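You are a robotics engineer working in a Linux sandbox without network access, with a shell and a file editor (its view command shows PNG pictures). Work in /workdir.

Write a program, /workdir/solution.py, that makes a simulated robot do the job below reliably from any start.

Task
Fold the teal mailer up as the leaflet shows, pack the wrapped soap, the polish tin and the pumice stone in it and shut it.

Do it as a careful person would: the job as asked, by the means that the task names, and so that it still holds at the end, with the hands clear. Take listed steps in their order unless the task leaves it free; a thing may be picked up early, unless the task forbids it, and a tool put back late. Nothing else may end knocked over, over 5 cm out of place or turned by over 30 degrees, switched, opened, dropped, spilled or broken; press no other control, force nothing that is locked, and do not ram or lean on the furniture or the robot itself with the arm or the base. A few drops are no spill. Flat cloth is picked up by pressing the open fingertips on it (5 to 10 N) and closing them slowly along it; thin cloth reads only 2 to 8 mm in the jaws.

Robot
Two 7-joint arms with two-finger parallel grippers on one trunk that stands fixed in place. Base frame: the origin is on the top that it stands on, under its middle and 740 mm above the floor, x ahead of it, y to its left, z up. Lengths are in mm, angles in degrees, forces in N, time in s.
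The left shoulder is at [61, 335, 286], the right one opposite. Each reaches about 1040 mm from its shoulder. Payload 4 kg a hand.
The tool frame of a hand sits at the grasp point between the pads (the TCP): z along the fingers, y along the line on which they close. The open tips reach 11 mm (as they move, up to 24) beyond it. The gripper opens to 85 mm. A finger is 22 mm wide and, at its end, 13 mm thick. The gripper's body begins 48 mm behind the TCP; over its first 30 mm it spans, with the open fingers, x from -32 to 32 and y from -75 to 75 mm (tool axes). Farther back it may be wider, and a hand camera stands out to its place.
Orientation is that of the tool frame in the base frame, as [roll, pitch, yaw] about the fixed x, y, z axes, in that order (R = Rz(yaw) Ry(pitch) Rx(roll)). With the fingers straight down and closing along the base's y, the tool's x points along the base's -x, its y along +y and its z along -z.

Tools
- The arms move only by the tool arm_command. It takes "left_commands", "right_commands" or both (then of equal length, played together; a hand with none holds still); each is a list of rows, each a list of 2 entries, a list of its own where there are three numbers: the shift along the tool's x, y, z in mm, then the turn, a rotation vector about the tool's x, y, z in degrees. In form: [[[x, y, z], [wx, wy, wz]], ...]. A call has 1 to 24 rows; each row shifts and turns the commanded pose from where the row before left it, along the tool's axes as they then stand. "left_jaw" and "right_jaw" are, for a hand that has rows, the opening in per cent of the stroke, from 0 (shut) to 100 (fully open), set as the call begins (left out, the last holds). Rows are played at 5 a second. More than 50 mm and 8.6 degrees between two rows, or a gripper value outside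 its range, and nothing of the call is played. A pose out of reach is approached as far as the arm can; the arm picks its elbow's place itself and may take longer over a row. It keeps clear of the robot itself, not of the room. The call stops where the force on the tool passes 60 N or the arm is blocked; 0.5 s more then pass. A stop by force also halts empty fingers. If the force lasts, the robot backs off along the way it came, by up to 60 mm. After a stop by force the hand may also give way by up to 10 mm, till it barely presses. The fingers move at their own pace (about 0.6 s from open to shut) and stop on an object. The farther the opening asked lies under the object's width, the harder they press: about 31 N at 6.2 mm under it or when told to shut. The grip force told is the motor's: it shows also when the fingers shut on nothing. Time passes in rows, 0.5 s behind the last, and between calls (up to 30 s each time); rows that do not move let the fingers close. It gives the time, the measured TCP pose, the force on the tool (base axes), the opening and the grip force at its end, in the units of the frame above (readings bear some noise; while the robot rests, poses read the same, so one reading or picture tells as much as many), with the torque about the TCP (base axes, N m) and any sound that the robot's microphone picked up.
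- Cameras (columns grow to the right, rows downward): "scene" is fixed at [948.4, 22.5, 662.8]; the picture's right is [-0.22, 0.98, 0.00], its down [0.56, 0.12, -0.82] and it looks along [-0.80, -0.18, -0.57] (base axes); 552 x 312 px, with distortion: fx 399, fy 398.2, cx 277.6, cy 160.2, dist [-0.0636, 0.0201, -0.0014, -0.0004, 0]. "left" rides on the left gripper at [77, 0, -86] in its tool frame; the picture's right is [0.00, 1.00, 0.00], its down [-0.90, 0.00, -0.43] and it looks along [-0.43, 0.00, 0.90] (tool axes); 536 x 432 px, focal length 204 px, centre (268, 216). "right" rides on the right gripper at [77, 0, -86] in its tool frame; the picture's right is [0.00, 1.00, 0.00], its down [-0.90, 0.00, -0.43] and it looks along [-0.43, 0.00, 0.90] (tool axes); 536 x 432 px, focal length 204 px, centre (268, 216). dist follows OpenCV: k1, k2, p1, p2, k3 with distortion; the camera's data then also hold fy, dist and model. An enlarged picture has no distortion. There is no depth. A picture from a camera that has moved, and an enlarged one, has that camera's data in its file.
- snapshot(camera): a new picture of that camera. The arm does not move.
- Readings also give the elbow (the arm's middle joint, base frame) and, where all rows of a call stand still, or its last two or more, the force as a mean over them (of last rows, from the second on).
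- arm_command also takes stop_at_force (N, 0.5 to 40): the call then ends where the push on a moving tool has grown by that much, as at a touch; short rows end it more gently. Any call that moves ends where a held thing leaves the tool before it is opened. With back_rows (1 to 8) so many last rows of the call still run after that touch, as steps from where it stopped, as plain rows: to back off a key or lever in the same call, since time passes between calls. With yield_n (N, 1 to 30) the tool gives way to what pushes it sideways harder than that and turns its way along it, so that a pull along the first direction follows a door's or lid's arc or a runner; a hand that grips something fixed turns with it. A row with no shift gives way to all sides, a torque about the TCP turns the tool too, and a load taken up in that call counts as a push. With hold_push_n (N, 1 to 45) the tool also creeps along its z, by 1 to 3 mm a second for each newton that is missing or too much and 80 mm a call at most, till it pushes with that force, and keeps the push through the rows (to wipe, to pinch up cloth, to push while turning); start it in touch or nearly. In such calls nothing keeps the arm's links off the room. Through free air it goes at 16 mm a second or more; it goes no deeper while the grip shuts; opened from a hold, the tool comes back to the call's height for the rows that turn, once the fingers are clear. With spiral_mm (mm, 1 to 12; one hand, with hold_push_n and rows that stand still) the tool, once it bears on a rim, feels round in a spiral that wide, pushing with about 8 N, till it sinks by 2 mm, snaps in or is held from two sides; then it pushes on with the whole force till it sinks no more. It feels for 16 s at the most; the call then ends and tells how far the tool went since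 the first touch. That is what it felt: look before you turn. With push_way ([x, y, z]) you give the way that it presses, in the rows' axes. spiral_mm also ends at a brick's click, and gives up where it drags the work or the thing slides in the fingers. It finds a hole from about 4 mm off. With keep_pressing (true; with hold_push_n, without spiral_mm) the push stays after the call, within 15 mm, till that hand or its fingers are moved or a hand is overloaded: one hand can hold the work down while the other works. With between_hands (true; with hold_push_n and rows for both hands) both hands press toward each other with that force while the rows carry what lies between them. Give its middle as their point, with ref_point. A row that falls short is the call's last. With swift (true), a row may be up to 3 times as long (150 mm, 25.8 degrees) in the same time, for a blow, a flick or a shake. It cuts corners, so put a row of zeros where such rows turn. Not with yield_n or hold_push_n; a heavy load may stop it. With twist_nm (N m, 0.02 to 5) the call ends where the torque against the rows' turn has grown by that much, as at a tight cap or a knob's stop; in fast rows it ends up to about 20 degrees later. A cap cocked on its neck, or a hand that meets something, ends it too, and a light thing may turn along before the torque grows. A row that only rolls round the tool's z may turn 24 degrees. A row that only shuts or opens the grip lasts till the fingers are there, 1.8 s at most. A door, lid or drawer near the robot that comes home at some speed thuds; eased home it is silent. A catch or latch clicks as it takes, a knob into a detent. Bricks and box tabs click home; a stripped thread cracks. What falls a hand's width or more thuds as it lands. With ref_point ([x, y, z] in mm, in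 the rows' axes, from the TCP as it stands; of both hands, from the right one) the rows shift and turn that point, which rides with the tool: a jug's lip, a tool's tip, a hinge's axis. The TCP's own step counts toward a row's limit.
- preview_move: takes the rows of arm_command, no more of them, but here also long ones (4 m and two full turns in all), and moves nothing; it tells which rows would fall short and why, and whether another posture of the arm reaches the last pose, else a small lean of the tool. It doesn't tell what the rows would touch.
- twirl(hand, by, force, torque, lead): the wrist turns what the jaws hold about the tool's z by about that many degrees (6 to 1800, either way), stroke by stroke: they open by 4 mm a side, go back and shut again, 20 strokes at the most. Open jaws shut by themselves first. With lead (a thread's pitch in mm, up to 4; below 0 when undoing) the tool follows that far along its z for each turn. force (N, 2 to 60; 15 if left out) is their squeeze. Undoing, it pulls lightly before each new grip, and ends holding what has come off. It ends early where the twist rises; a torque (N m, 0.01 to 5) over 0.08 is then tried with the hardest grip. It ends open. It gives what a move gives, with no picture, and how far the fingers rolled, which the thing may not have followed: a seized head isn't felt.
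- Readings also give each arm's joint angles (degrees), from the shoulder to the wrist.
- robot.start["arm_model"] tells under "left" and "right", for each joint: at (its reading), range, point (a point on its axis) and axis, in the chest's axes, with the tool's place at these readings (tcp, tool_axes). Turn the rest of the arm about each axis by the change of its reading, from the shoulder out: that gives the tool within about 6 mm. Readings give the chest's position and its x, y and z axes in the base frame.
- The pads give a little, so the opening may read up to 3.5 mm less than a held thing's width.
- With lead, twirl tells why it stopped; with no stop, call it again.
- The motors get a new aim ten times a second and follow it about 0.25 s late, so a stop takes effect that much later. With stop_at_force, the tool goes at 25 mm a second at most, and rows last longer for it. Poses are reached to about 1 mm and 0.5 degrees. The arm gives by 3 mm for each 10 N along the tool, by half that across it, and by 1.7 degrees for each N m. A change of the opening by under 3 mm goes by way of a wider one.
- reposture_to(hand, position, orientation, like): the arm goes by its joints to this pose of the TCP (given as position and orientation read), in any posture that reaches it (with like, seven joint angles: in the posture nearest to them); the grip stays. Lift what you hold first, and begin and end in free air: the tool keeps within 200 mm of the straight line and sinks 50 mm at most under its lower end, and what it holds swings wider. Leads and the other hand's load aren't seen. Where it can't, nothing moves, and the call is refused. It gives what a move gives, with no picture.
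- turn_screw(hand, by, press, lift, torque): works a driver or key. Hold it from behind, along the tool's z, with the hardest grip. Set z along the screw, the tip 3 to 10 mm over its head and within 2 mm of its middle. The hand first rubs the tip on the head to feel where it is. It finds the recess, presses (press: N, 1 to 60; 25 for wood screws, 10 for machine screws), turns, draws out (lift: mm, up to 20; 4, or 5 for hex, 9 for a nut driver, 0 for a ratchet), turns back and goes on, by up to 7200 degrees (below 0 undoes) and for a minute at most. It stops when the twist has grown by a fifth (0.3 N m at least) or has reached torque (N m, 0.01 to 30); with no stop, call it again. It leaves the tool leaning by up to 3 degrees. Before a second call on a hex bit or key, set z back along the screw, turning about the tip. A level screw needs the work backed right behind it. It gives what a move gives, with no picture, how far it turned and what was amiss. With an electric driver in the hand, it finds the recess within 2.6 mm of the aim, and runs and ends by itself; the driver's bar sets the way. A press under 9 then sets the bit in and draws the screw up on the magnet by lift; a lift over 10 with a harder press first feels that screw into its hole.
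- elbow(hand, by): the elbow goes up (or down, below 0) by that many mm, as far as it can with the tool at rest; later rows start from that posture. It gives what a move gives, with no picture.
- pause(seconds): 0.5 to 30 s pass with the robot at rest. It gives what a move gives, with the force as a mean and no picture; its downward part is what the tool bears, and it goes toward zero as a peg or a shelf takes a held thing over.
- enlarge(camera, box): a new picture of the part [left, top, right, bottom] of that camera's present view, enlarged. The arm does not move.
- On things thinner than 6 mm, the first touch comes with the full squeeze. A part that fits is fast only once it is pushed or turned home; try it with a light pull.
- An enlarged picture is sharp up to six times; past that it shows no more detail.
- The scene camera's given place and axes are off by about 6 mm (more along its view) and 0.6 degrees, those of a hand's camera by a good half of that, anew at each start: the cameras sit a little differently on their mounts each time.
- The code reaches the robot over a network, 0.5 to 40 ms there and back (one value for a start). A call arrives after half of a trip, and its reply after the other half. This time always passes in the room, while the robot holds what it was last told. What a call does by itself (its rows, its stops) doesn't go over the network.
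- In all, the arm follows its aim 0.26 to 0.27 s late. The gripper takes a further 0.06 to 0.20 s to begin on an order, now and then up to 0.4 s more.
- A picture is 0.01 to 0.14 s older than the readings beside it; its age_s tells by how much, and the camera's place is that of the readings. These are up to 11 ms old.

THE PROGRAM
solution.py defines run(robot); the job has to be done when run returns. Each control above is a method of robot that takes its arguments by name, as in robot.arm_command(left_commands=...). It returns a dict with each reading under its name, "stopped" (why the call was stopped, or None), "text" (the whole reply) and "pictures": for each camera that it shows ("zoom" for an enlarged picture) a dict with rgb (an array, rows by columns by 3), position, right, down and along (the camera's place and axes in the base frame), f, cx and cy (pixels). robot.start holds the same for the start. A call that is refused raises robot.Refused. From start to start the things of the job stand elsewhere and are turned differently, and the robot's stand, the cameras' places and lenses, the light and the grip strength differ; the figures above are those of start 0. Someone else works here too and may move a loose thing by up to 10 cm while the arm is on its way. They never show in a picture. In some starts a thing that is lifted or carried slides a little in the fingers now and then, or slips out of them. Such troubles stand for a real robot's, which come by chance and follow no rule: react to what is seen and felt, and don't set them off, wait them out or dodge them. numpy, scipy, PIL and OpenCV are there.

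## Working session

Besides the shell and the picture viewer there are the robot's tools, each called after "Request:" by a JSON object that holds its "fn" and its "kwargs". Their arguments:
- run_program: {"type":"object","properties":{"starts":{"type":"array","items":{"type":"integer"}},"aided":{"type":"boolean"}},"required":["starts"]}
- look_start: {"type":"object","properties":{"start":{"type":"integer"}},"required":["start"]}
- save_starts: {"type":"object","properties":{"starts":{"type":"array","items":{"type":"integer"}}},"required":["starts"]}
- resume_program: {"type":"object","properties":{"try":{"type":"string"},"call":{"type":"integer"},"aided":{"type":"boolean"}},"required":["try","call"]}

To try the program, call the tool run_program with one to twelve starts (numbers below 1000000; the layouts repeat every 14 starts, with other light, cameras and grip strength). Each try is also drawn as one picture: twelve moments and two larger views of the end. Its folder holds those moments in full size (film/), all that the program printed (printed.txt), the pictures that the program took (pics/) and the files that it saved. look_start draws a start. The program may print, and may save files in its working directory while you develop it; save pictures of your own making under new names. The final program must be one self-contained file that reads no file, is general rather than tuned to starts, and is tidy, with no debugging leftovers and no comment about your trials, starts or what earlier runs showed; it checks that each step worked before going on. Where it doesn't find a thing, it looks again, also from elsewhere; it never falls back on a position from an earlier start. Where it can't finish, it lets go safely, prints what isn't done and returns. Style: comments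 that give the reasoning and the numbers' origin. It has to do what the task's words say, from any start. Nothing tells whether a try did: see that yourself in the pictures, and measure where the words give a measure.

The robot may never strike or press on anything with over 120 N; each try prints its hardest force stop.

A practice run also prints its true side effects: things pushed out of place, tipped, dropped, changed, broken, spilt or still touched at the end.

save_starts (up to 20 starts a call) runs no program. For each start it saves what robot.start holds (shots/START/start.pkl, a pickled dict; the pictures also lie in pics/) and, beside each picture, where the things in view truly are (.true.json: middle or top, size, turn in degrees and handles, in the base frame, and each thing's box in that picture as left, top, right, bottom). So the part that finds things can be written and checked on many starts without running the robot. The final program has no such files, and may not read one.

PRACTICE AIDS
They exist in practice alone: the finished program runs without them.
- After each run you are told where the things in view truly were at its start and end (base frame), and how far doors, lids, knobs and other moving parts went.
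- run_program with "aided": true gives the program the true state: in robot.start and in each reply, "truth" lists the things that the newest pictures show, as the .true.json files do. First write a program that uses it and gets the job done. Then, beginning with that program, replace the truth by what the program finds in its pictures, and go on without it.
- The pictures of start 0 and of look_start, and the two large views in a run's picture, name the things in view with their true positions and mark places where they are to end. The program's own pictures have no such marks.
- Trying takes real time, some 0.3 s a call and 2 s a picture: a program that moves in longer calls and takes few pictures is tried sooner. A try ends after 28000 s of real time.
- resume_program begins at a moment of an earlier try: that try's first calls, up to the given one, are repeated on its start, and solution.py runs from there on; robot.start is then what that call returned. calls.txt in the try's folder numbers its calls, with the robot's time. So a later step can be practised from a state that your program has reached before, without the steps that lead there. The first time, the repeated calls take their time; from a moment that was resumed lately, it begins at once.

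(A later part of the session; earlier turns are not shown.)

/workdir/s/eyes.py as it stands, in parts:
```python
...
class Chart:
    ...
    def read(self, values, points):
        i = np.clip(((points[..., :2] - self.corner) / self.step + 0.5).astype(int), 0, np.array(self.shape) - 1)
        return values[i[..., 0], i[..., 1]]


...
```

```bash
cd /workdir && cp -r s backup/s_092 && ./end 092 | cut -c1-260 && wc -l s/*.py
```

```text
092_start105 bw91 fw88 l91 lbe90 lfe90 liw93 llw96 low90 lwt86 rbe90 rfe90 riw101 rlw96 row90 rwt78 tf88 tuck [0, -54, 31] fw -58 [50, 6, 12] [-48, 9, 12] [1, 6, 12]
092_start109 bw91 fw89 l91 lbe90 lfe90 liw98 llw96 low90 lwt81 rbe90 rfe90 riw100 rlw95 row90 rwt79 tf88 tuck [0, -54, 31] fw -57 [54, 4, 12] [-49, 5, 12] [-1, 4, 12]
092_start110 bw91 fw89 l91 lbe90 lfe90 liw99 llw97 low90 lwt80 rbe90 rfe90 riw102 rlw98 row90 rwt77 tf88 tuck [1, -54, 31] fw -57 [54, 4, 12] [-50, -1, 12] [0, 7, 12]
092_start111 bw86 fw89 l96 lbe90 lfe90 liw101 llw97 low90 lwt78 rbe90 rfe90 riw102 rlw96 row90 rwt77 tf83 tuck [0, -51, 31] fw -57 [54, 8, 12] [-51, 4, 12] [2, 6, 12]
092_start112 bw87 fw90 l95 lbe90 lfe90 liw97 llw97 low90 lwt82 rbe90 rfe90 riw96 rlw97 row90 rwt83 tf84 tuck [0, -52, 31] fw -57 [52, 5, 12] [-50, 8, 12] [0, 8, 12]
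092_start113 bw88 fw90 l94 lbe90 lfe90 liw102 llw97 low90 lwt77 rbe90 rfe90 riw94 rlw96 row90 rwt85 tf85 tuck [0, -52, 31] fw -57 [52, 4, 12] [-51, 2, 12] [3, 5, 12]
092_start114 bw86 fw90 l96 lbe90 lfe90 liw102 llw97 low90 lwt77 rbe90 rfe90 riw98 rlw97 row90 rwt82 tf83 tuck [-1, -51, 31] fw -56 [51, 5, 12] [-51, 11, 12] [2, 5, 12]
092_start115 bw86 fw91 l96 lbe90 lfe90 liw100 llw97 low90 lwt79 rbe90 rfe90 riw97 rlw97 row90 rwt82 tf83 tuck [1, -52, 31] fw -56 [53, 11, 12] [-51, -3, 12] [2, 4, 12]
092_start116 bw91 fw89 l91 lbe90 lfe90 liw99 llw97 low90 lwt81 rbe90 rfe90 riw96 rlw96 row90 rwt84 tf88 tuck [0, -54, 31] fw -57 [50, 11, 12] [-49, 4, 12] [2, 5, 12]
092_start117 bw91 fw89 l91 lbe90 lfe90 liw95 llw96 low90 lwt84 rbe90 rfe90 riw96 rlw96 row90 rwt83 tf88 tuck [-1, -54, 31] fw -57 [55, 4, 12] [-51, 3, 12] [2, 5, 12]
092_start118 bw91 fw89 l91 lbe90 lfe90 liw95 llw100 low90 lwt84 rbe90 rfe90 riw98 rlw96 row90 rwt81 tf88 tuck [0, -54, 31] fw -57 [52, 6, 12] [-52, 5, 12] [1, 5, 12]
092_start119 bw91 fw84 l91 lbe90 lfe90 liw92 llw96 low90 lwt87 rbe90 rfe90 riw96 rlw95 row90 rwt84 tf88 tuck [0, -54, 31] fw -59 [53, 5, 12] [-50, 4, 12] [4, 6, 12]
   279 s/eyes.py
   280 s/geo.py
   466 s/handle.py
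   366 s/plan.py
   227 s/rig.py
   589 s/steps.py
   121 s/watch.py
  2328 total
```

```bash
cd /workdir && ./mk s/geo.py s/rig.py s/eyes.py s/plan.py s/watch.py s/handle.py s/steps.py && wc solution.py && python3 -c "import ast;ast.parse(open('solution.py').read())" && grep -n -i -E "truth|open\(|pickle|debug|start [0-9]|layout|trial" solution.py | head -20; head -40 solution.py; cp solution.py backup/solution_093.py
```

```text
built
  2328  15869 123729 solution.py
698:def bench_layout(views, tints, M):
1218:        self.normal, self.edge, bare, taken = bench_layout(self.views, self.tints, M)
"""Folds the teal mailer, packs the soap, the polish tin and the pumice stone, and shuts it.

The mailer's frame has its origin under the middle of the floor panel, u along the floor's length and
v toward the lid. Lengths are in mm, angles in degrees, forces in N.

A crease springs back: it rests at about 0.6 of the angle that it was held at. So every flap is folded
far beyond its place. One hand does that while the other holds the card. The hands are bulky and the
arms stand close to the work, so before each step a planner chooses where the mailer is to lie, which
hand works and how both are turned. The cameras then fit a model of the card to its teal outline.
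"""
import contextlib
import functools
import itertools
from types import SimpleNamespace

import cv2
import numpy as np
from scipy import ndimage
from scipy.spatial import cKDTree
from scipy.spatial.transform import Rotation

U, V, Z = np.eye(3)
HANDS = ("left", "right")


class Failed(Exception):
    """A step did not work."""


class NoWay(Failed):
    """A plan can't be carried out, though nothing has gone wrong with the work."""


def sn(a):
    return np.sin(np.radians(a))


def cs(a):
    return np.cos(np.radians(a))
```

Request:
{"fn": "run_program", "kwargs": {"starts": [120,121,122,123,124,125,126,127,128,129,130,131], "aided": false}}

```text
start 120: the program ran to its end; ended at 988 s after 767 calls; force stops 0; side effects: none; picture: runs/093_start120/film.png
truly, at the start (base frame, mm): teal mailer middle [213.0, -69.0, 2.0], turned 106.0 degrees; wrapped soap middle [300.0, 222.0, 9.0], turned -36.0 degrees; teal mailer inside top [209.0, -70.0, 3.0], turned 106.0 degrees; polish tin middle [181.0, 285.0, 9.0], turned 132.0 degrees; pumice stone middle [47.0, 163.0, 9.0], turned -20.0 degrees; teal mailer front wall middle [296.0, -44.0, 2.0], turned to 0.0 degrees (shut 90.0, open 0.0); teal mailer left front ear middle [330.0, -164.0, 2.0], turned to -0.0 degrees (shut 90.0, open 0.0); teal mailer right front ear middle [260.0, 75.0, 2.0], turned to -0.0 degrees (shut 90.0, open 0.0); teal mailer left outer wall middle [251.0, -197.0, 2.0], turned to -0.0 degrees (shut 90.0, open 0.0); teal mailer right outer wall middle [175.0, 60.0, 2.0], turned to -0.0 degrees (shut 90.0, open 0.0); teal mailer left wall top middle [260.0, -230.0, 2.0], turned to 0.0 degrees (shut 90.0, open 0.0); brass thumb nut middle [295.0, 515.0, 18.0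], turned 90.0 degrees; teal mailer right wall top middle [166.0, 93.0, 2.0], turned to 0.0 degrees (shut 90.0, open 0.0); teal mailer left inner wall middle [270.0, -262.0, 2.0], turned to 0.0 degrees (shut 90.0, open 0.0); teal mailer back wall middle [129.0, -93.0, 2.0], turned to -0.0 degrees (shut 90.0, open 0.0); teal mailer right inner wall middle [157.0, 125.0, 2.0], turned to 0.0 degrees (shut 90.0, open 0.0)
truly, at the end (base frame, mm): teal mailer middle [277.0, -23.0, 2.0], turned 91.0 degrees; ball finial middle [298.0, -438.0, 17.0], turned 90.0 degrees; tall peg middle [225.0, -438.0, 59.0], turned 90.0 degrees; teal mailer left wall top middle [278.0, -123.0, 63.0], turned to 80.7 degrees (shut 90.0, open 0.0); ball finial middle [298.0, -498.0, 17.0], turned 90.0 degrees; tall peg middle [225.0, -495.0, 59.0], turned 90.0 degrees; teal mailer left outer wall middle [278.0, -127.0, 32.0], turned to 89.6 degrees (shut 90.0, open 0.0); teal mailer left inner wall middle [278.0, -120.0, 34.0], turned to 98.6 degrees (shut 90.0, open 0.0); teal mailer left lid wing middle [272.0, -113.0, 38.0], turned to 96.3 degrees (shut 90.0, open 0.0); tall peg middle [160.0, -438.0, 59.0], turned 90.0 degrees; teal mailer right wall top middle [275.0, 77.0, 63.0], turned to 80.3 degrees (shut 90.0, open 0.0); tall peg middle [160.0, -495.0, 59.0], turned 90.0 degrees; teal mailer right outer wall middle [275.0, 80.0, 32.0], turned to 89.6 degrees (shut 90.0, open 0.0); teal mailer right inner wall middle [275.0, 73.0, 34.0], turned to 98.9 degrees (shut 90.0, open 0.0); teal mailer front wall middle [333.0, -22.0, 32.0], turned to 89.9 degrees (shut 90.0, open 0.0); teal mailer tuck flap middle [328.0, -22.0, 31.0], turned to 82.7 degrees (shut 90.0, open 0.0)
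truly, parts that move: teal mailer front wall turns from 90 (shut) to 0 (open) degrees: 0 at the start, 0 to 153.4 on the way, 89.9 at the end; teal mailer left front ear turns from 90 (shut) to 0 (open) degrees: -0 at the start, -53.4 to 160.2 on the way, 89.5 at the end; teal mailer right front ear turns from 90 (shut) to 0 (open) degrees: -0 at the start, -53.4 to 164.3 on the way, 89.5 at the end; teal mailer left outer wall turns from 90 (shut) to 0 (open) degrees: -0 at the start, -0.1 to 90.4 on the way, 89.6 at the end; teal mailer right outer wall turns from 90 (shut) to 0 (open) degrees: -0 at the start, -0.1 to 90.4 on the way, 89.6 at the end; teal mailer left wall top turns from 90 (shut) to 0 (open) degrees: 0 at the start, 0 to 91.1 on the way, 80.7 at the end; teal mailer right wall top turns from 90 (shut) to 0 (open) degrees: 0 at the start, -0.7 to 83.2 on the way, 80.3 at the end; teal mailer left inner wall turns from 90 (shut) to 0 (open) degrees: 0 at the start, 0 to 110.1 on the way, 98.6 at the end

start 121: the program ran to its end; ended at 996 s after 760 calls; force stops 0; side effects: none; picture: runs/093_start121/film.png
truly, at the start (base frame, mm): teal mailer middle [246.0, -46.0, 2.0], turned 99.0 degrees; wrapped soap middle [321.0, 261.0, 9.0], turned 71.0 degrees; teal mailer inside top [242.0, -46.0, 3.0], turned 99.0 degrees; polish tin middle [195.0, 278.0, 9.0], turned -160.0 degrees; pumice stone middle [77.0, 170.0, 9.0], turned 172.0 degrees; teal mailer front wall middle [332.0, -32.0, 2.0], turned to 0.0 degrees (shut 90.0, open 0.0); teal mailer right front ear middle [311.0, 91.0, 2.0], turned to -0.0 degrees (shut 90.0, open 0.0); teal mailer left front ear middle [350.0, -155.0, 2.0], turned to -0.0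 degrees (shut 90.0, open 0.0); teal mailer right outer wall middle [225.0, 87.0, 2.0], turned to -0.0 degrees (shut 90.0, open 0.0); teal mailer right wall top middle [219.0, 120.0, 2.0], turned to 0.0 degrees (shut 90.0, open 0.0); teal mailer left outer wall middle [267.0, -178.0, 2.0], turned to -0.0 degrees (shut 90.0, open 0.0); teal mailer right inner wall middle [214.0, 153.0, 2.0], turned to 0.0 degrees (shut 90.0, open 0.0); teal mailer back wall middle [160.0, -60.0, 2.0], turned to -0.0 degrees (shut 90.0, open 0.0); teal mailer left wall top middle [273.0, -211.0, 2.0], turned to 0.0 degrees (shut 90.0, open 0.0); teal mailer right back ear middle [142.0, 64.0, 2.0], turned to 0.0 degrees (shut 90.0, open 0.0); teal mailer left inner wall middle [278.0, -244.0, 2.0], turned to 0.0 degrees (shut 90.0, open 0.0)
truly, at the end (base frame, mm): tall peg middle [225.0, -495.0, 59.0], turned 90.0 degrees; ball finial middle [298.0, -498.0, 17.0], turned 90.0 degrees; tall peg middle [225.0, -438.0, 59.0], turned 90.0 degrees; ball finial middle [298.0, -438.0, 17.0], turned 90.0 degrees; terminal cap middle [295.0, 395.0, 13.0], turned 90.0 degrees; tall peg middle [160.0, -495.0, 59.0], turned 90.0 degrees; terminal cap middle [295.0, 450.0, 13.0], turned 90.0 degrees; tall peg middle [160.0, -438.0, 59.0], turned 90.0 degrees; clamp bar middle [232.0, 423.0, 14.0], turned 90.0 degrees; brass thumb nut middle [295.0, 515.0, 18.0], turned 90.0 degrees; heating element middle [155.0, 395.0, 68.0], turned 90.0 degrees; drainer frame middle [225.0, -700.0, 20.0], turned 90.0 degrees; teal mailer right wall top middle [221.0, 120.0, 63.0], turned to 82.6 degrees (shut 90.0, open 0.0); heating element middle [155.0, 460.0, 68.0], turned 90.0 degrees; anode seal middle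 [230.0, 515.0, 16.0], turned 90.0 degrees; teal mailer right outer wall middle [220.0, 123.0, 32.0], turned to 89.6 degrees (shut 90.0, open 0.0)
truly, parts that move: teal mailer front wall turns from 90 (shut) to 0 (open) degrees: 0 at the start, 0 to 152.2 on the way, 89.1 at the end; teal mailer right front ear turns from 90 (shut) to 0 (open) degrees: -0 at the start, -48.6 to 163.9 on the way, 89.5 at the end; teal mailer left front ear turns from 90 (shut) to 0 (open) degrees: -0 at the start, -48.6 to 164 on the way, 89.6 at the end; teal mailer right outer wall turns from 90 (shut) to 0 (open) degrees: -0 at the start, -0.2 to 90.4 on the way, 89.6 at the end; teal mailer right wall top turns from 90 (shut) to 0 (open) degrees: 0 at the start, 0 to 85.4 on the way, 82.6 at the end; teal mailer left outer wall turns from 90 (shut) to 0 (open) degrees: -0 at the start, -0 to 90.4 on the way, 89.6 at the end; teal mailer right inner wall turns from 90 (shut) to 0 (open) degrees: 0 at the start, 0 to 112.1 on the way, 96.4 at the end; teal mailer back wall turns from 90 (shut) to 0 (open) degrees: -0 at the start, -0.3 to 153.5 on the way, 91.2 at the end

start 122: the program ran to its end; ended at 1156 s after 896 calls; force stops 1, the hardest at 60 N; side effects: none; picture: runs/093_start122/film.png
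truly, at the start (base frame, mm): teal mailer middle [224.0, -34.0, 2.0], turned 100.0 degrees; wrapped soap middle [282.0, 247.0, 9.0], turned 126.0 degrees; teal mailer inside top [220.0, -35.0, 3.0], turned 100.0 degrees; polish tin middle [162.0, 271.0, 9.0], turned 180.0 degrees; pumice stone middle [54.0, 202.0, 9.0], turned 158.0 degrees; heater flange middle [235.0, 645.0, 94.0], turned 90.0 degrees; brass thumb nut middle [295.0, 515.0, 18.0], turned 90.0 degrees; terminal cap middle [295.0, 450.0, 13.0], turned 90.0 degrees; anode seal middle [230.0, 515.0, 16.0], turned 90.0 degrees; teal mailer front wall middle [309.0, -18.0, 2.0], turned to 0.0 degrees (shut 90.0, open 0.0); teal mailer right front ear middle [286.0, 104.0, 2.0], turned to -0.0 degrees (shut 90.0, open 0.0); heating element middle [155.0, 460.0, 68.0], turned 90.0 degrees; terminal cap middle [295.0, 395.0, 13.0], turned 90.0 degrees; teal mailer left front ear middle [331.0, -141.0, 2.0], turned to -0.0 degrees (shut 90.0, open 0.0); clamp bar middle [232.0, 423.0, 14.0], turned 90.0 degrees; teal mailer right outer wall middle [200.0, 98.0, 2.0], turned to -0.0 degrees (shut 90.0, open 0.0)
truly, at the end (base frame, mm): ball finial middle [298.0, -438.0, 17.0], turned 90.0 degrees; tall peg middle [225.0, -438.0, 59.0], turned 90.0 degrees; teal mailer left wall top middle [276.0, -128.0, 63.0], turned to 78.2 degrees (shut 90.0, open 0.0); ball finial middle [298.0, -498.0, 17.0], turned 90.0 degrees; teal mailer left front ear middle [308.0, -128.0, 31.0], turned to 89.5 degrees (shut 90.0, open 0.0); tall peg middle [225.0, -495.0, 59.0], turned 90.0 degrees; teal mailer left outer wall middle [276.0, -131.0, 32.0], turned to 89.7 degrees (shut 90.0, open 0.0); teal mailer left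 inner wall middle [276.0, -124.0, 34.0], turned to 101.0 degrees (shut 90.0, open 0.0); teal mailer left lid wing middle [275.0, -117.0, 38.0], turned to 97.1 degrees (shut 90.0, open 0.0); tall peg middle [160.0, -438.0, 59.0], turned 90.0 degrees; teal mailer right wall top middle [278.0, 72.0, 63.0], turned to 77.3 degrees (shut 90.0, open 0.0); tall peg middle [160.0, -495.0, 59.0], turned 90.0 degrees; teal mailer right outer wall middle [278.0, 76.0, 32.0], turned to 89.7 degrees (shut 90.0, open 0.0); teal mailer right inner wall middle [278.0, 69.0, 34.0], turned to 101.9 degrees (shut 90.0, open 0.0); teal mailer right lid wing middle [277.0, 61.0, 38.0], turned to 96.9 degrees (shut 90.0, open 0.0); teal mailer front wall middle [334.0, -28.0, 32.0], turned to 89.0 degrees (shut 90.0, open 0.0)
truly, parts that move: teal mailer front wall turns from 90 (shut) to 0 (open) degrees: 0 at the start, 0 to 148.6 on the way, 89 at the end; teal mailer right front ear turns from 90 (shut) to 0 (open) degrees: -0 at the start, -34.6 to 164.3 on the way, 89.5 at the end; teal mailer left front ear turns from 90 (shut) to 0 (open) degrees: -0 at the start, -34.6 to 168 on the way, 89.5 at the end; teal mailer right outer wall turns from 90 (shut) to 0 (open) degrees: -0 at the start, -0.3 to 90.5 on the way, 89.7 at the end; teal mailer left inner wall turns from 90 (shut) to 0 (open) degrees: 0 at the start, 0 to 133.3 on the way, 101 at the end; teal mailer left wall top turns from 90 (shut) to 0 (open) degrees: 0 at the start, -0.5 to 80.9 on the way, 78.2 at the end; teal mailer left outer wall turns from 90 (shut) to 0 (open) degrees: -0 at the start, -0 to 90.5 on the way, 89.7 at the end; teal mailer back wall turns from 90 (shut) to 0 (open) degrees: -0 at the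 start, -0 to 152.5 on the way, 91.2 at the end
Could not lift the front wall: stopped in row 2 (left hand): the force on the tool passed its limit at 60 N (the readings are from after the stop); the commanded pose is now the measured one
Could not pack the polish tin: a pose was out of reach

start 123: the program ran to its end; ended at 1005 s after 767 calls; force stops 0; side effects: none; picture: runs/093_start123/film.png
truly, at the start (base frame, mm): teal mailer middle [258.0, -1.0, 2.0], turned 102.0 degrees; wrapped soap middle [321.0, 319.0, 9.0], turned -66.0 degrees; teal mailer inside top [254.0, -2.0, 3.0], turned 102.0 degrees; polish tin middle [186.0, 361.0, 9.0], turned -163.0 degrees; pumice stone middle [4.0, 225.0, 9.0], turned -121.0 degrees; brass thumb nut middle [345.0, 565.0, 18.0], turned 90.0 degrees; terminal cap middle [345.0, 500.0, 13.0], turned 90.0 degrees; heater flange middle [285.0, 695.0, 94.0], turned 90.0 degrees; teal mailer front wall middle [343.0, 16.0, 2.0], turned to 0.0 degrees (shut 90.0, open 0.0); terminal cap middle [345.0, 445.0, 13.0], turned 90.0 degrees; anode seal middle [280.0, 565.0, 16.0], turned 90.0 degrees; teal mailer right front ear middle [316.0, 138.0, 2.0], turned to -0.0 degrees (shut 90.0, open 0.0); clamp bar middle [282.0, 473.0, 14.0], turned 90.0 degrees; teal mailer left front ear middle [367.0, -106.0, 2.0], turned to -0.0 degrees (shut 90.0, open 0.0); teal mailer right outer wall middle [231.0, 130.0, 2.0], turned to -0.0 degrees (shut 90.0, open 0.0); teal mailer right wall top middle [224.0, 163.0, 2.0], turned to 0.0 degrees (shut 90.0, open 0.0)
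truly, at the end (base frame, mm): tall peg middle [275.0, -445.0, 59.0], turned 90.0 degrees; tall peg middle [275.0, -388.0, 59.0], turned 90.0 degrees; ball finial middle [348.0, -448.0, 17.0], turned 90.0 degrees; ball finial middle [348.0, -388.0, 17.0], turned 90.0 degrees; tall peg middle [210.0, -445.0, 59.0], turned 90.0 degrees; tall peg middle [210.0, -388.0, 59.0], turned 90.0 degrees; teal mailer right front ear middle [306.0, 96.0, 32.0], turned to 89.5 degrees (shut 90.0, open 0.0); teal mailer right wall top middle [273.0, 88.0, 63.0], turned to 78.0 degrees (shut 90.0, open 0.0); teal mailer front wall middle [355.0, 6.0, 32.0], turned to 86.2 degrees (shut 90.0, open 0.0); drainer frame middle [275.0, -650.0, 20.0], turned 90.0 degrees; teal mailer tuck flap middle [350.0, 5.0, 31.0], turned to 87.1 degrees (shut 90.0, open 0.0); cutlery pot middle [112.0, -422.0, 48.0], turned 90.0 degrees; teal mailer right inner wall middle [274.0, 84.0, 34.0], turned to 101.1 degrees (shut 90.0, open 0.0); teal mailer right outer wall middle [273.0, 91.0, 32.0], turned to 89.7 degrees (shut 90.0, open 0.0); teal mailer lid middle [297.0, -9.0, 60.0], turned to 92.3 degrees (shut 90.0, open 0.0); teal mailer left wall top middle [324.0, -106.0, 63.0], turned to 77.7 degrees (shut 90.0, open 0.0)
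truly, parts that move: teal mailer front wall turns from 90 (shut) to 0 (open) degrees: 0 at the start, 0 to 147.1 on the way, 86.2 at the end; teal mailer right front ear turns from 90 (shut) to 0 (open) degrees: -0 at the start, -27.9 to 165.5 on the way, 89.5 at the end; teal mailer left front ear turns from 90 (shut) to 0 (open) degrees: -0 at the start, -27.9 to 163.1 on the way, 89.5 at the end; teal mailer right outer wall turns from 90 (shut) to 0 (open) degrees: -0 at the start, -0.1 to 90.5 on the way, 89.7 at the end; teal mailer right wall top turns from 90 (shut) to 0 (open) degrees: 0 at the start, -0.2 to 82.4 on the way, 78 at the end; teal mailer left outer wall turns from 90 (shut) to 0 (open) degrees: -0 at the start, -0 to 90.5 on the way, 89.7 at the end; teal mailer back wall turns from 90 (shut) to 0 (open) degrees: -0 at the start, -0 to 153.9 on the way, 90.1 at the end; teal mailer left wall top turns from 90 (shut) to 0 (open) degrees: 0 at the start, -0.5 to 80.9 on the way, 77.7 at the end

start 124: the program ran to its end; ended at 988 s after 752 calls; force stops 0; side effects: none; picture: runs/093_start124/film.png
truly, at the start (base frame, mm): teal mailer middle [185.0, -97.0, 2.0], turned 95.0 degrees; wrapped soap middle [213.0, 275.0, 9.0], turned -33.0 degrees; teal mailer inside top [181.0, -98.0, 3.0], turned 95.0 degrees; polish tin middle [24.0, 193.0, 9.0], turned -35.0 degrees; pumice stone middle [106.0, 217.0, 9.0], turned -79.0 degrees; brass thumb nut middle [295.0, 515.0, 18.0], turned 90.0 degrees; heater flange middle [235.0, 645.0, 94.0], turned 90.0 degrees; terminal cap middle [295.0, 450.0, 13.0], turned 90.0 degrees; teal mailer front wall middle [271.0, -90.0, 2.0], turned to 0.0 degrees (shut 90.0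, open 0.0); teal mailer right front ear middle [259.0, 34.0, 2.0], turned to -0.0 degrees (shut 90.0, open 0.0); terminal cap middle [295.0, 395.0, 13.0], turned 90.0 degrees; anode seal middle [230.0, 515.0, 16.0], turned 90.0 degrees; teal mailer left front ear middle [281.0, -215.0, 2.0], turned to -0.0 degrees (shut 90.0, open 0.0); teal mailer right outer wall middle [173.0, 36.0, 2.0], turned to -0.0 degrees (shut 90.0, open 0.0); clamp bar middle [232.0, 423.0, 14.0], turned 90.0 degrees; teal mailer right wall top middle [170.0, 70.0, 2.0], turned to 0.0 degrees (shut 90.0, open 0.0)
truly, at the end (base frame, mm): ball finial middle [298.0, -438.0, 17.0], turned 90.0 degrees; tall peg middle [225.0, -438.0, 59.0], turned 90.0 degrees; ball finial middle [298.0, -498.0, 17.0], turned 90.0 degrees; tall peg middle [225.0, -495.0, 59.0], turned 90.0 degrees; terminal cap middle [295.0, 395.0, 13.0], turned 90.0 degrees; terminal cap middle [295.0, 450.0, 13.0], turned 90.0 degrees; tall peg middle [160.0, -438.0, 59.0], turned 90.0 degrees; clamp bar middle [232.0, 423.0, 14.0], turned 90.0 degrees; brass thumb nut middle [295.0, 515.0, 18.0], turned 90.0 degrees; tall peg middle [160.0, -495.0, 59.0], turned 90.0 degrees; heating element middle [155.0, 395.0, 68.0], turned 90.0 degrees; teal mailer right wall top middle [227.0, 124.0, 63.0], turned to 77.2 degrees (shut 90.0, open 0.0); heating element middle [155.0, 460.0, 68.0], turned 90.0 degrees; anode seal middle [230.0, 515.0, 16.0], turned 90.0 degrees; teal mailer right outer wall middle [226.0, 127.0, 32.0], turned to 89.7 degrees (shut 90.0, open 0.0); teal mailer right inner wall middle [228.0, 120.0, 34.0], turned to 102.0 degrees (shut 90.0, open 0.0)
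truly, parts that move: teal mailer front wall turns from 90 (shut) to 0 (open) degrees: 0 at the start, 0 to 147.2 on the way, 90.2 at the end; teal mailer right front ear turns from 90 (shut) to 0 (open) degrees: -0 at the start, -28.7 to 162.5 on the way, 89.5 at the end; teal mailer left front ear turns from 90 (shut) to 0 (open) degrees: -0 at the start, -28.7 to 164.1 on the way, 89.5 at the end; teal mailer right outer wall turns from 90 (shut) to 0 (open) degrees: -0 at the start, -0.1 to 90.4 on the way, 89.7 at the end; teal mailer right wall top turns from 90 (shut) to 0 (open) degrees: 0 at the start, -0.7 to 79.8 on the way, 77.2 at the end; teal mailer left outer wall turns from 90 (shut) to 0 (open) degrees: -0 at the start, -0 to 90.4 on the way, 89.6 at the end; teal mailer back wall turns from 90 (shut) to 0 (open) degrees: -0 at the start, -0 to 153.3 on the way, 87.9 at the end; teal mailer left wall top turns from 90 (shut) to 0 (open) degrees: 0 at the start, -0.5 to 89.2 on the way, 83.6 at the end

start 125: the program ran to its end; ended at 1595 s after 1270 calls; force stops 0; side effects: none; picture: runs/093_start125/film.png
truly, at the start (base frame, mm): teal mailer middle [270.0, -368.0, 2.0], turned 90.0 degrees; wrapped soap middle [262.0, -21.0, 9.0], turned -108.0 degrees; teal mailer inside top [266.0, -368.0, 3.0], turned 90.0 degrees; polish tin middle [148.0, 0.0, 9.0], turned -111.0 degrees; pumice stone middle [49.0, -110.0, 9.0], turned 4.0 degrees; teal mailer left front ear middle [356.0, -493.0, 2.0], turned to -0.0 degrees (shut 90.0, open 0.0); teal mailer front wall middle [357.0, -368.0, 2.0], turned to -0.0 degrees (shut 90.0, open 0.0); teal mailer left outer wall middle [270.0, -502.0, 2.0], turned to -0.0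 degrees (shut 90.0, open 0.0); teal mailer left wall top middle [270.0, -536.0, 2.0], turned to 0.0 degrees (shut 90.0, open 0.0); teal mailer left inner wall middle [270.0, -570.0, 2.0], turned to 0.0 degrees (shut 90.0, open 0.0); teal mailer right front ear middle [356.0, -244.0, 2.0], turned to -0.0 degrees (shut 90.0, open 0.0); teal mailer right inner wall middle [270.0, -167.0, 2.0], turned to 0.0 degrees (shut 90.0, open 0.0); terminal cap middle [295.0, 95.0, 13.0], turned 90.0 degrees; teal mailer right wall top middle [270.0, -201.0, 2.0], turned to 0.0 degrees (shut 90.0, open 0.0); teal mailer left back ear middle [184.0, -493.0, 2.0], turned to 0.0 degrees (shut 90.0, open 0.0); ball finial middle [298.0, -738.0, 17.0], turned 90.0 degrees
truly, at the end (base frame, mm): tall peg middle [160.0, -738.0, 59.0], turned 90.0 degrees; tall peg middle [225.0, -738.0, 59.0], turned 90.0 degrees; tall peg middle [160.0, -795.0, 59.0], turned 90.0 degrees; tall peg middle [225.0, -795.0, 59.0], turned 90.0 degrees; cutlery pot middle [62.0, -772.0, 48.0], turned 90.0 degrees; ball finial middle [298.0, -738.0, 17.0], turned 90.0 degrees; ball finial middle [298.0, -798.0, 17.0], turned 90.0 degrees; terminal cap middle [295.0, 95.0, 13.0], turned 90.0 degrees; terminal cap middle [295.0, 150.0, 13.0], turned 90.0 degrees; teal mailer front wall middle [287.0, -69.0, 32.0], turned to 89.1 degrees (shut 90.0, open 0.0); brass thumb nut middle [295.0, 215.0, 18.0], turned 90.0 degrees; teal mailer tuck flap middle [283.0, -72.0, 31.0], turned to 83.8 degrees (shut 90.0, open 0.0); clamp bar middle [232.0, 123.0, 14.0], turned 90.0 degrees; teal mailer lid middle [234.0, -100.0, 60.0], turned to 95.3 degrees (shut 90.0, open 0.0); teal mailer right wall top middle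 [188.0, -11.0, 63.0], turned to 80.4 degrees (shut 90.0, open 0.0); teal mailer left wall top middle [288.0, -185.0, 63.0], turned to 80.5 degrees (shut 90.0, open 0.0)
truly, parts that move: teal mailer left front ear turns from 90 (shut) to 0 (open) degrees: -0 at the start, -35.2 to 164.9 on the way, 89.5 at the end; teal mailer front wall turns from 90 (shut) to 0 (open) degrees: -0 at the start, -0 to 148.7 on the way, 89.1 at the end; teal mailer left outer wall turns from 90 (shut) to 0 (open) degrees: -0 at the start, -0 to 90.5 on the way, 89.6 at the end; teal mailer left wall top turns from 90 (shut) to 0 (open) degrees: 0 at the start, -0.1 to 90.4 on the way, 80.5 at the end; teal mailer left inner wall turns from 90 (shut) to 0 (open) degrees: 0 at the start, 0 to 109.5 on the way, 98.7 at the end; teal mailer right front ear turns from 90 (shut) to 0 (open) degrees: -0 at the start, -35.2 to 165.8 on the way, 89.5 at the end; teal mailer right inner wall turns from 90 (shut) to 0 (open) degrees: 0 at the start, 0 to 110.6 on the way, 98.8 at the end; teal mailer right wall top turns from 90 (shut) to 0 (open) degrees: 0 at the start, -0.9 to 89.8 on the way, 80.4 at the end
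Could not fold the first back ear: stopped in row 4 (right hand): the held thing left the tool; the commanded pose is now the measured one
Could not pack the pumice stone: stopped in row 12 (left hand): the held thing left the tool; the commanded pose is now the measured one
Could not shut the lid: it did not hold

start 126: the program ran to its end; ended at 1299 s after 990 calls; force stops 1, the hardest at 60 N; side effects: none; picture: runs/093_start126/film.png
truly, at the start (base frame, mm): teal mailer middle [135.0, -168.0, 2.0], turned 48.0 degrees; wrapped soap middle [358.0, 9.0, 9.0], turned 72.0 degrees; teal mailer inside top [132.0, -165.0, 3.0], turned 48.0 degrees; polish tin middle [112.0, 142.0, 9.0], turned 180.0 degrees; pumice stone middle [235.0, 158.0, 9.0], turned 82.0 degrees; heating element middle [434.0, 216.0, 68.0], turned 45.0 degrees; terminal cap middle [526.0, 110.0, 13.0], turned 45.0 degrees; heating element middle [388.0, 170.0, 68.0], turned 45.0 degrees; terminal cap middle [487.0, 71.0, 13.0], turned 45.0 degrees; brass thumb nut middle [572.0, 156.0, 18.0], turned 45.0 degrees; clamp bar middle [463.0, 136.0, 14.0], turned 45.0 degrees; anode seal middle [526.0, 202.0, 16.0], turned 45.0 degrees; rod thermostat middle [350.0, 252.0, 79.0], turned 45.0 degrees; heater flange middle [622.0, 291.0, 94.0], turned 45.0 degrees; anode rod middle [413.0, 308.0, 60.0], turned 45.0 degrees; teal mailer right front ear middle [283.0, -133.0, 2.0], turned to -0.0 degrees (shut 90.0, open 0.0)
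truly, at the end (base frame, mm): teal mailer middle [265.0, 6.0, 2.0], turned -30.0 degrees; anode rod middle [413.0, 308.0, 60.0], turned 45.0 degrees; rod thermostat middle [350.0, 252.0, 79.0], turned 45.0 degrees; heating element middle [434.0, 216.0, 68.0], turned 45.0 degrees; heating element middle [388.0, 170.0, 68.0], turned 45.0 degrees; heater flange middle [622.0, 291.0, 94.0], turned 45.0 degrees; heater flange leaflet middle [357.0, 555.0, 133.0], turned 45.0 degrees; anode seal middle [526.0, 202.0, 16.0], turned 45.0 degrees; clamp bar middle [463.0, 136.0, 14.0], turned 45.0 degrees; teal mailer right wall top middle [352.0, -44.0, 63.0], turned to 87.4 degrees (shut 90.0, open 0.0); brass thumb nut middle [572.0, 156.0, 18.0], turned 45.0 degrees; teal mailer right outer wall middle [355.0, -46.0, 32.0], turned to 89.5 degrees (shut 90.0, open 0.0); teal mailer right front ear middle [334.0, -74.0, 33.0], turned to 89.5 degrees (shut 90.0, open 0.0); teal mailer right inner wall middle [349.0, -42.0, 33.0], turned to 92.0 degrees (shut 90.0, open 0.0); teal mailer right lid wing middle [343.0, -38.0, 38.0], turned to 96.2 degrees (shut 90.0, open 0.0); terminal cap middle [526.0, 110.0, 13.0], turned 45.0 degrees
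truly, parts that move: teal mailer right front ear turns from 90 (shut) to 0 (open) degrees: -0 at the start, -13.5 to 164.9 on the way, 89.5 at the end; teal mailer right inner wall turns from 90 (shut) to 0 (open) degrees: 0 at the start, 0 to 123.9 on the way, 92 at the end; teal mailer right wall top turns from 90 (shut) to 0 (open) degrees: 0 at the start, -0.1 to 90.1 on the way, 87.4 at the end; teal mailer right outer wall turns from 90 (shut) to 0 (open) degrees: -0 at the start, -0 to 90.5 on the way, 89.5 at the end; teal mailer right back ear turns from 90 (shut) to 0 (open) degrees: 0 at the start, -17 to 163.6 on the way, 89.5 at the end; teal mailer front wall turns from 90 (shut) to 0 (open) degrees: 0 at the start, -0.1 to 141.4 on the way, 84 at the end; teal mailer right lid wing turns from 90 (shut) to 0 (open) degrees: 0 at the start, 0 to 172 on the way, 96.2 at the end; teal mailer back wall turns from 90 (shut) to 0 (open) degrees: -0 at the start, -0 to 150.5 on the way, 91.3 at the end
Could not fold the front wall: stopped in row 16 (left hand): the force on the tool passed its limit at 60 N (the readings are from after the stop); the commanded pose is now the measured one

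start 127: the program ran to its end; ended at 1065 s after 845 calls; force stops 0; side effects: none; picture: runs/093_start127/film.png
truly, at the start (base frame, mm): teal mailer middle [216.0, -78.0, 2.0], turned 75.0 degrees; wrapped soap middle [289.0, 247.0, 9.0], turned -180.0 degrees; teal mailer inside top [212.0, -77.0, 3.0], turned 75.0 degrees; polish tin middle [178.0, 314.0, 9.0], turned -1.0 degrees; pumice stone middle [111.0, 192.0, 9.0], turned 139.0 degrees; teal mailer right front ear middle [331.0, 21.0, 2.0], turned to -0.0 degrees (shut 90.0, open 0.0); teal mailer front wall middle [299.0, -100.0, 2.0], turned to 0.0 degrees (shut 90.0, open 0.0); teal mailer right outer wall middle [250.0, 52.0, 2.0], turned to -0.0 degrees (shut 90.0, open 0.0); teal mailer right wall top middle [259.0, 84.0, 2.0], turned to 0.0 degrees (shut 90.0, open 0.0); teal mailer right inner wall middle [268.0, 116.0, 2.0], turned to 0.0 degrees (shut 90.0, open 0.0); brass thumb nut middle [295.0, 515.0, 18.0], turned 90.0 degrees; teal mailer right back ear middle [165.0, 65.0, 2.0], turned to 0.0 degrees (shut 90.0, open 0.0); teal mailer left front ear middle [266.0, -221.0, 2.0], turned to -0.0 degrees (shut 90.0, open 0.0); heater flange middle [235.0, 645.0, 94.0], turned 90.0 degrees; teal mailer back wall middle [131.0, -55.0, 2.0], turned to -0.0 degrees (shut 90.0, open 0.0); teal mailer left outer wall middle [181.0, -207.0, 2.0], turned to -0.0 degrees (shut 90.0, open 0.0)
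truly, at the end (base frame, mm): teal mailer middle [248.0, 25.0, 2.0], turned 104.0 degrees; terminal cap middle [295.0, 395.0, 13.0], turned 90.0 degrees; terminal cap middle [295.0, 450.0, 13.0], turned 90.0 degrees; teal mailer left wall top middle [273.0, -72.0, 63.0], turned to 81.9 degrees (shut 90.0, open 0.0); teal mailer left front ear middle [303.0, -64.0, 31.0], turned to 89.8 degrees (shut 90.0, open 0.0); clamp bar middle [232.0, 423.0, 14.0], turned 90.0 degrees; brass thumb nut middle [295.0, 515.0, 18.0], turned 90.0 degrees; teal mailer left outer wall middle [273.0, -76.0, 32.0], turned to 89.6 degrees (shut 90.0, open 0.0); teal mailer left inner wall middle [272.0, -69.0, 34.0], turned to 97.4 degrees (shut 90.0, open 0.0); teal mailer left lid wing middle [269.0, -62.0, 38.0], turned to 96.0 degrees (shut 90.0, open 0.0); teal mailer right wall top middle [224.0, 122.0, 63.0], turned to 82.1 degrees (shut 90.0, open 0.0); anode seal middle [230.0, 515.0, 16.0], turned 90.0 degrees; teal mailer right outer wall middle [223.0, 125.0, 32.0], turned to 89.6 degrees (shut 90.0, open 0.0); teal mailer right inner wall middle [225.0, 118.0, 33.0], turned to 97.2 degrees (shut 90.0, open 0.0); teal mailer right lid wing middle [226.0, 112.0, 38.0], turned to 96.1 degrees (shut 90.0, open 0.0); ball finial middle [298.0, -438.0, 17.0], turned 90.0 degrees
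truly, parts that move: teal mailer right front ear turns from 90 (shut) to 0 (open) degrees: -0 at the start, -27.9 to 166.2 on the way, 89.5 at the end; teal mailer front wall turns from 90 (shut) to 0 (open) degrees: 0 at the start, 0 to 147 on the way, 89.2 at the end; teal mailer right outer wall turns from 90 (shut) to 0 (open) degrees: -0 at the start, -1.4 to 90.5 on the way, 89.6 at the end; teal mailer right wall top turns from 90 (shut) to 0 (open) degrees: 0 at the start, -1 to 85.3 on the way, 82.1 at the end; teal mailer right inner wall turns from 90 (shut) to 0 (open) degrees: 0 at the start, 0 to 126.8 on the way, 97.2 at the end; teal mailer right back ear turns from 90 (shut) to 0 (open) degrees: 0 at the start, -17.9 to 164.2 on the way, 89.9 at the end; teal mailer left front ear turns from 90 (shut) to 0 (open) degrees: -0 at the start, -27.9 to 168.7 on the way, 89.8 at the end; teal mailer back wall turns from 90 (shut) to 0 (open) degrees: -0 at the start, -0 to 151 on the way, 91.2 at the end
Could not roll the first side wall: a pose was out of reach

start 128: the program ran to its end; ended at 2160 s after 1716 calls; force stops 0; side effects: none; picture: runs/093_start128/film.png
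truly, at the start (base frame, mm): teal mailer middle [203.0, -388.0, 2.0], turned 98.0 degrees; wrapped soap middle [284.0, -67.0, 9.0], turned 178.0 degrees; teal mailer inside top [199.0, -388.0, 3.0], turned 98.0 degrees; polish tin middle [112.0, -52.0, 9.0], turned -25.0 degrees; pumice stone middle [38.0, -148.0, 9.0], turned -81.0 degrees; teal mailer left front ear middle [306.0, -499.0, 2.0], turned to -0.0 degrees (shut 90.0, open 0.0); tall peg middle [225.0, -738.0, 59.0], turned 90.0 degrees; teal mailer left inner wall middle [232.0, -587.0, 2.0], turned to 0.0 degrees (shut 90.0, open 0.0); teal mailer left wall top middle [227.0, -554.0, 2.0], turned to 0.0 degrees (shut 90.0, open 0.0); ball finial middle [298.0, -738.0, 17.0], turned 90.0 degrees; teal mailer left outer wall middle [222.0, -520.0, 2.0], turned to -0.0 degrees (shut 90.0, open 0.0); tall peg middle [225.0, -795.0, 59.0], turned 90.0 degrees; teal mailer front wall middle [289.0, -375.0, 2.0], turned to 0.0 degrees (shut 90.0, open 0.0); tall peg middle [160.0, -738.0, 59.0], turned 90.0 degrees; ball finial middle [298.0, -798.0, 17.0], turned 90.0 degrees; teal mailer left back ear middle [136.0, -524.0, 2.0], turned to 0.0 degrees (shut 90.0, open 0.0)
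truly, at the end (base frame, mm): tall peg middle [160.0, -795.0, 59.0], turned 90.0 degrees; tall peg middle [225.0, -795.0, 59.0], turned 90.0 degrees; tall peg middle [160.0, -738.0, 59.0], turned 90.0 degrees; tall peg middle [225.0, -738.0, 59.0], turned 90.0 degrees; cutlery pot middle [62.0, -772.0, 48.0], turned 90.0 degrees; ball finial middle [298.0, -798.0, 17.0], turned 90.0 degrees; brass thumb nut middle [295.0, 215.0, 18.0], turned 90.0 degrees; ball finial middle [298.0, -738.0, 17.0], turned 90.0 degrees; terminal cap middle [295.0, 150.0, 13.0], turned 90.0 degrees; heater flange middle [235.0, 345.0, 94.0], turned 90.0 degrees; drainer frame middle [225.0, -1000.0, 20.0], turned 90.0 degrees; anode seal middle [230.0, 215.0, 16.0], turned 90.0 degrees; terminal cap middle [295.0, 95.0, 13.0], turned 90.0 degrees; cloth rail middle [70.0, -1000.0, 19.0], turned 90.0 degrees; clamp bar middle [232.0, 123.0, 14.0], turned 90.0 degrees; heating element middle [155.0, 160.0, 68.0], turned 90.0 degrees
truly, parts that move: teal mailer left front ear turns from 90 (shut) to 0 (open) degrees: -0 at the start, -25 to 163.7 on the way, 89.5 at the end; teal mailer left inner wall turns from 90 (shut) to 0 (open) degrees: 0 at the start, 0 to 110.4 on the way, 98.3 at the end; teal mailer left wall top turns from 90 (shut) to 0 (open) degrees: 0 at the start, -1.1 to 88.1 on the way, 80.9 at the end; teal mailer left outer wall turns from 90 (shut) to 0 (open) degrees: -0 at the start, -0.1 to 90.4 on the way, 89.6 at the end; teal mailer front wall turns from 90 (shut) to 0 (open) degrees: 0 at the start, 0 to 145.4 on the way, 89.3 at the end; teal mailer left back ear turns from 90 (shut) to 0 (open) degrees: 0 at the start, -54.3 to 165.2 on the way, 89.5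 at the end; teal mailer right outer wall turns from 90 (shut) to 0 (open) degrees: -0 at the start, -2.7 to 90.4 on the way, 89.7 at the end; teal mailer right front ear turns from 90 (shut) to 0 (open) degrees: -0 at the start, -25 to 164.7 on the way, 89.5 at the end
Could not shut the lid: the mailer is not to be made out
Could not shut the lid: the wall is not between the fingers
Could not shut the lid: the wall is not between the fingers
Could not shut the lid: the wall is not between the fingers
Could not shut the lid: the wall is not between the fingers
Could not shut the lid: the wall is not between the fingers
Not done: shut the lid

start 129: the program ran to its end; ended at 1285 s after 1049 calls; force stops 0; side effects: none; picture: runs/093_start129/film.png
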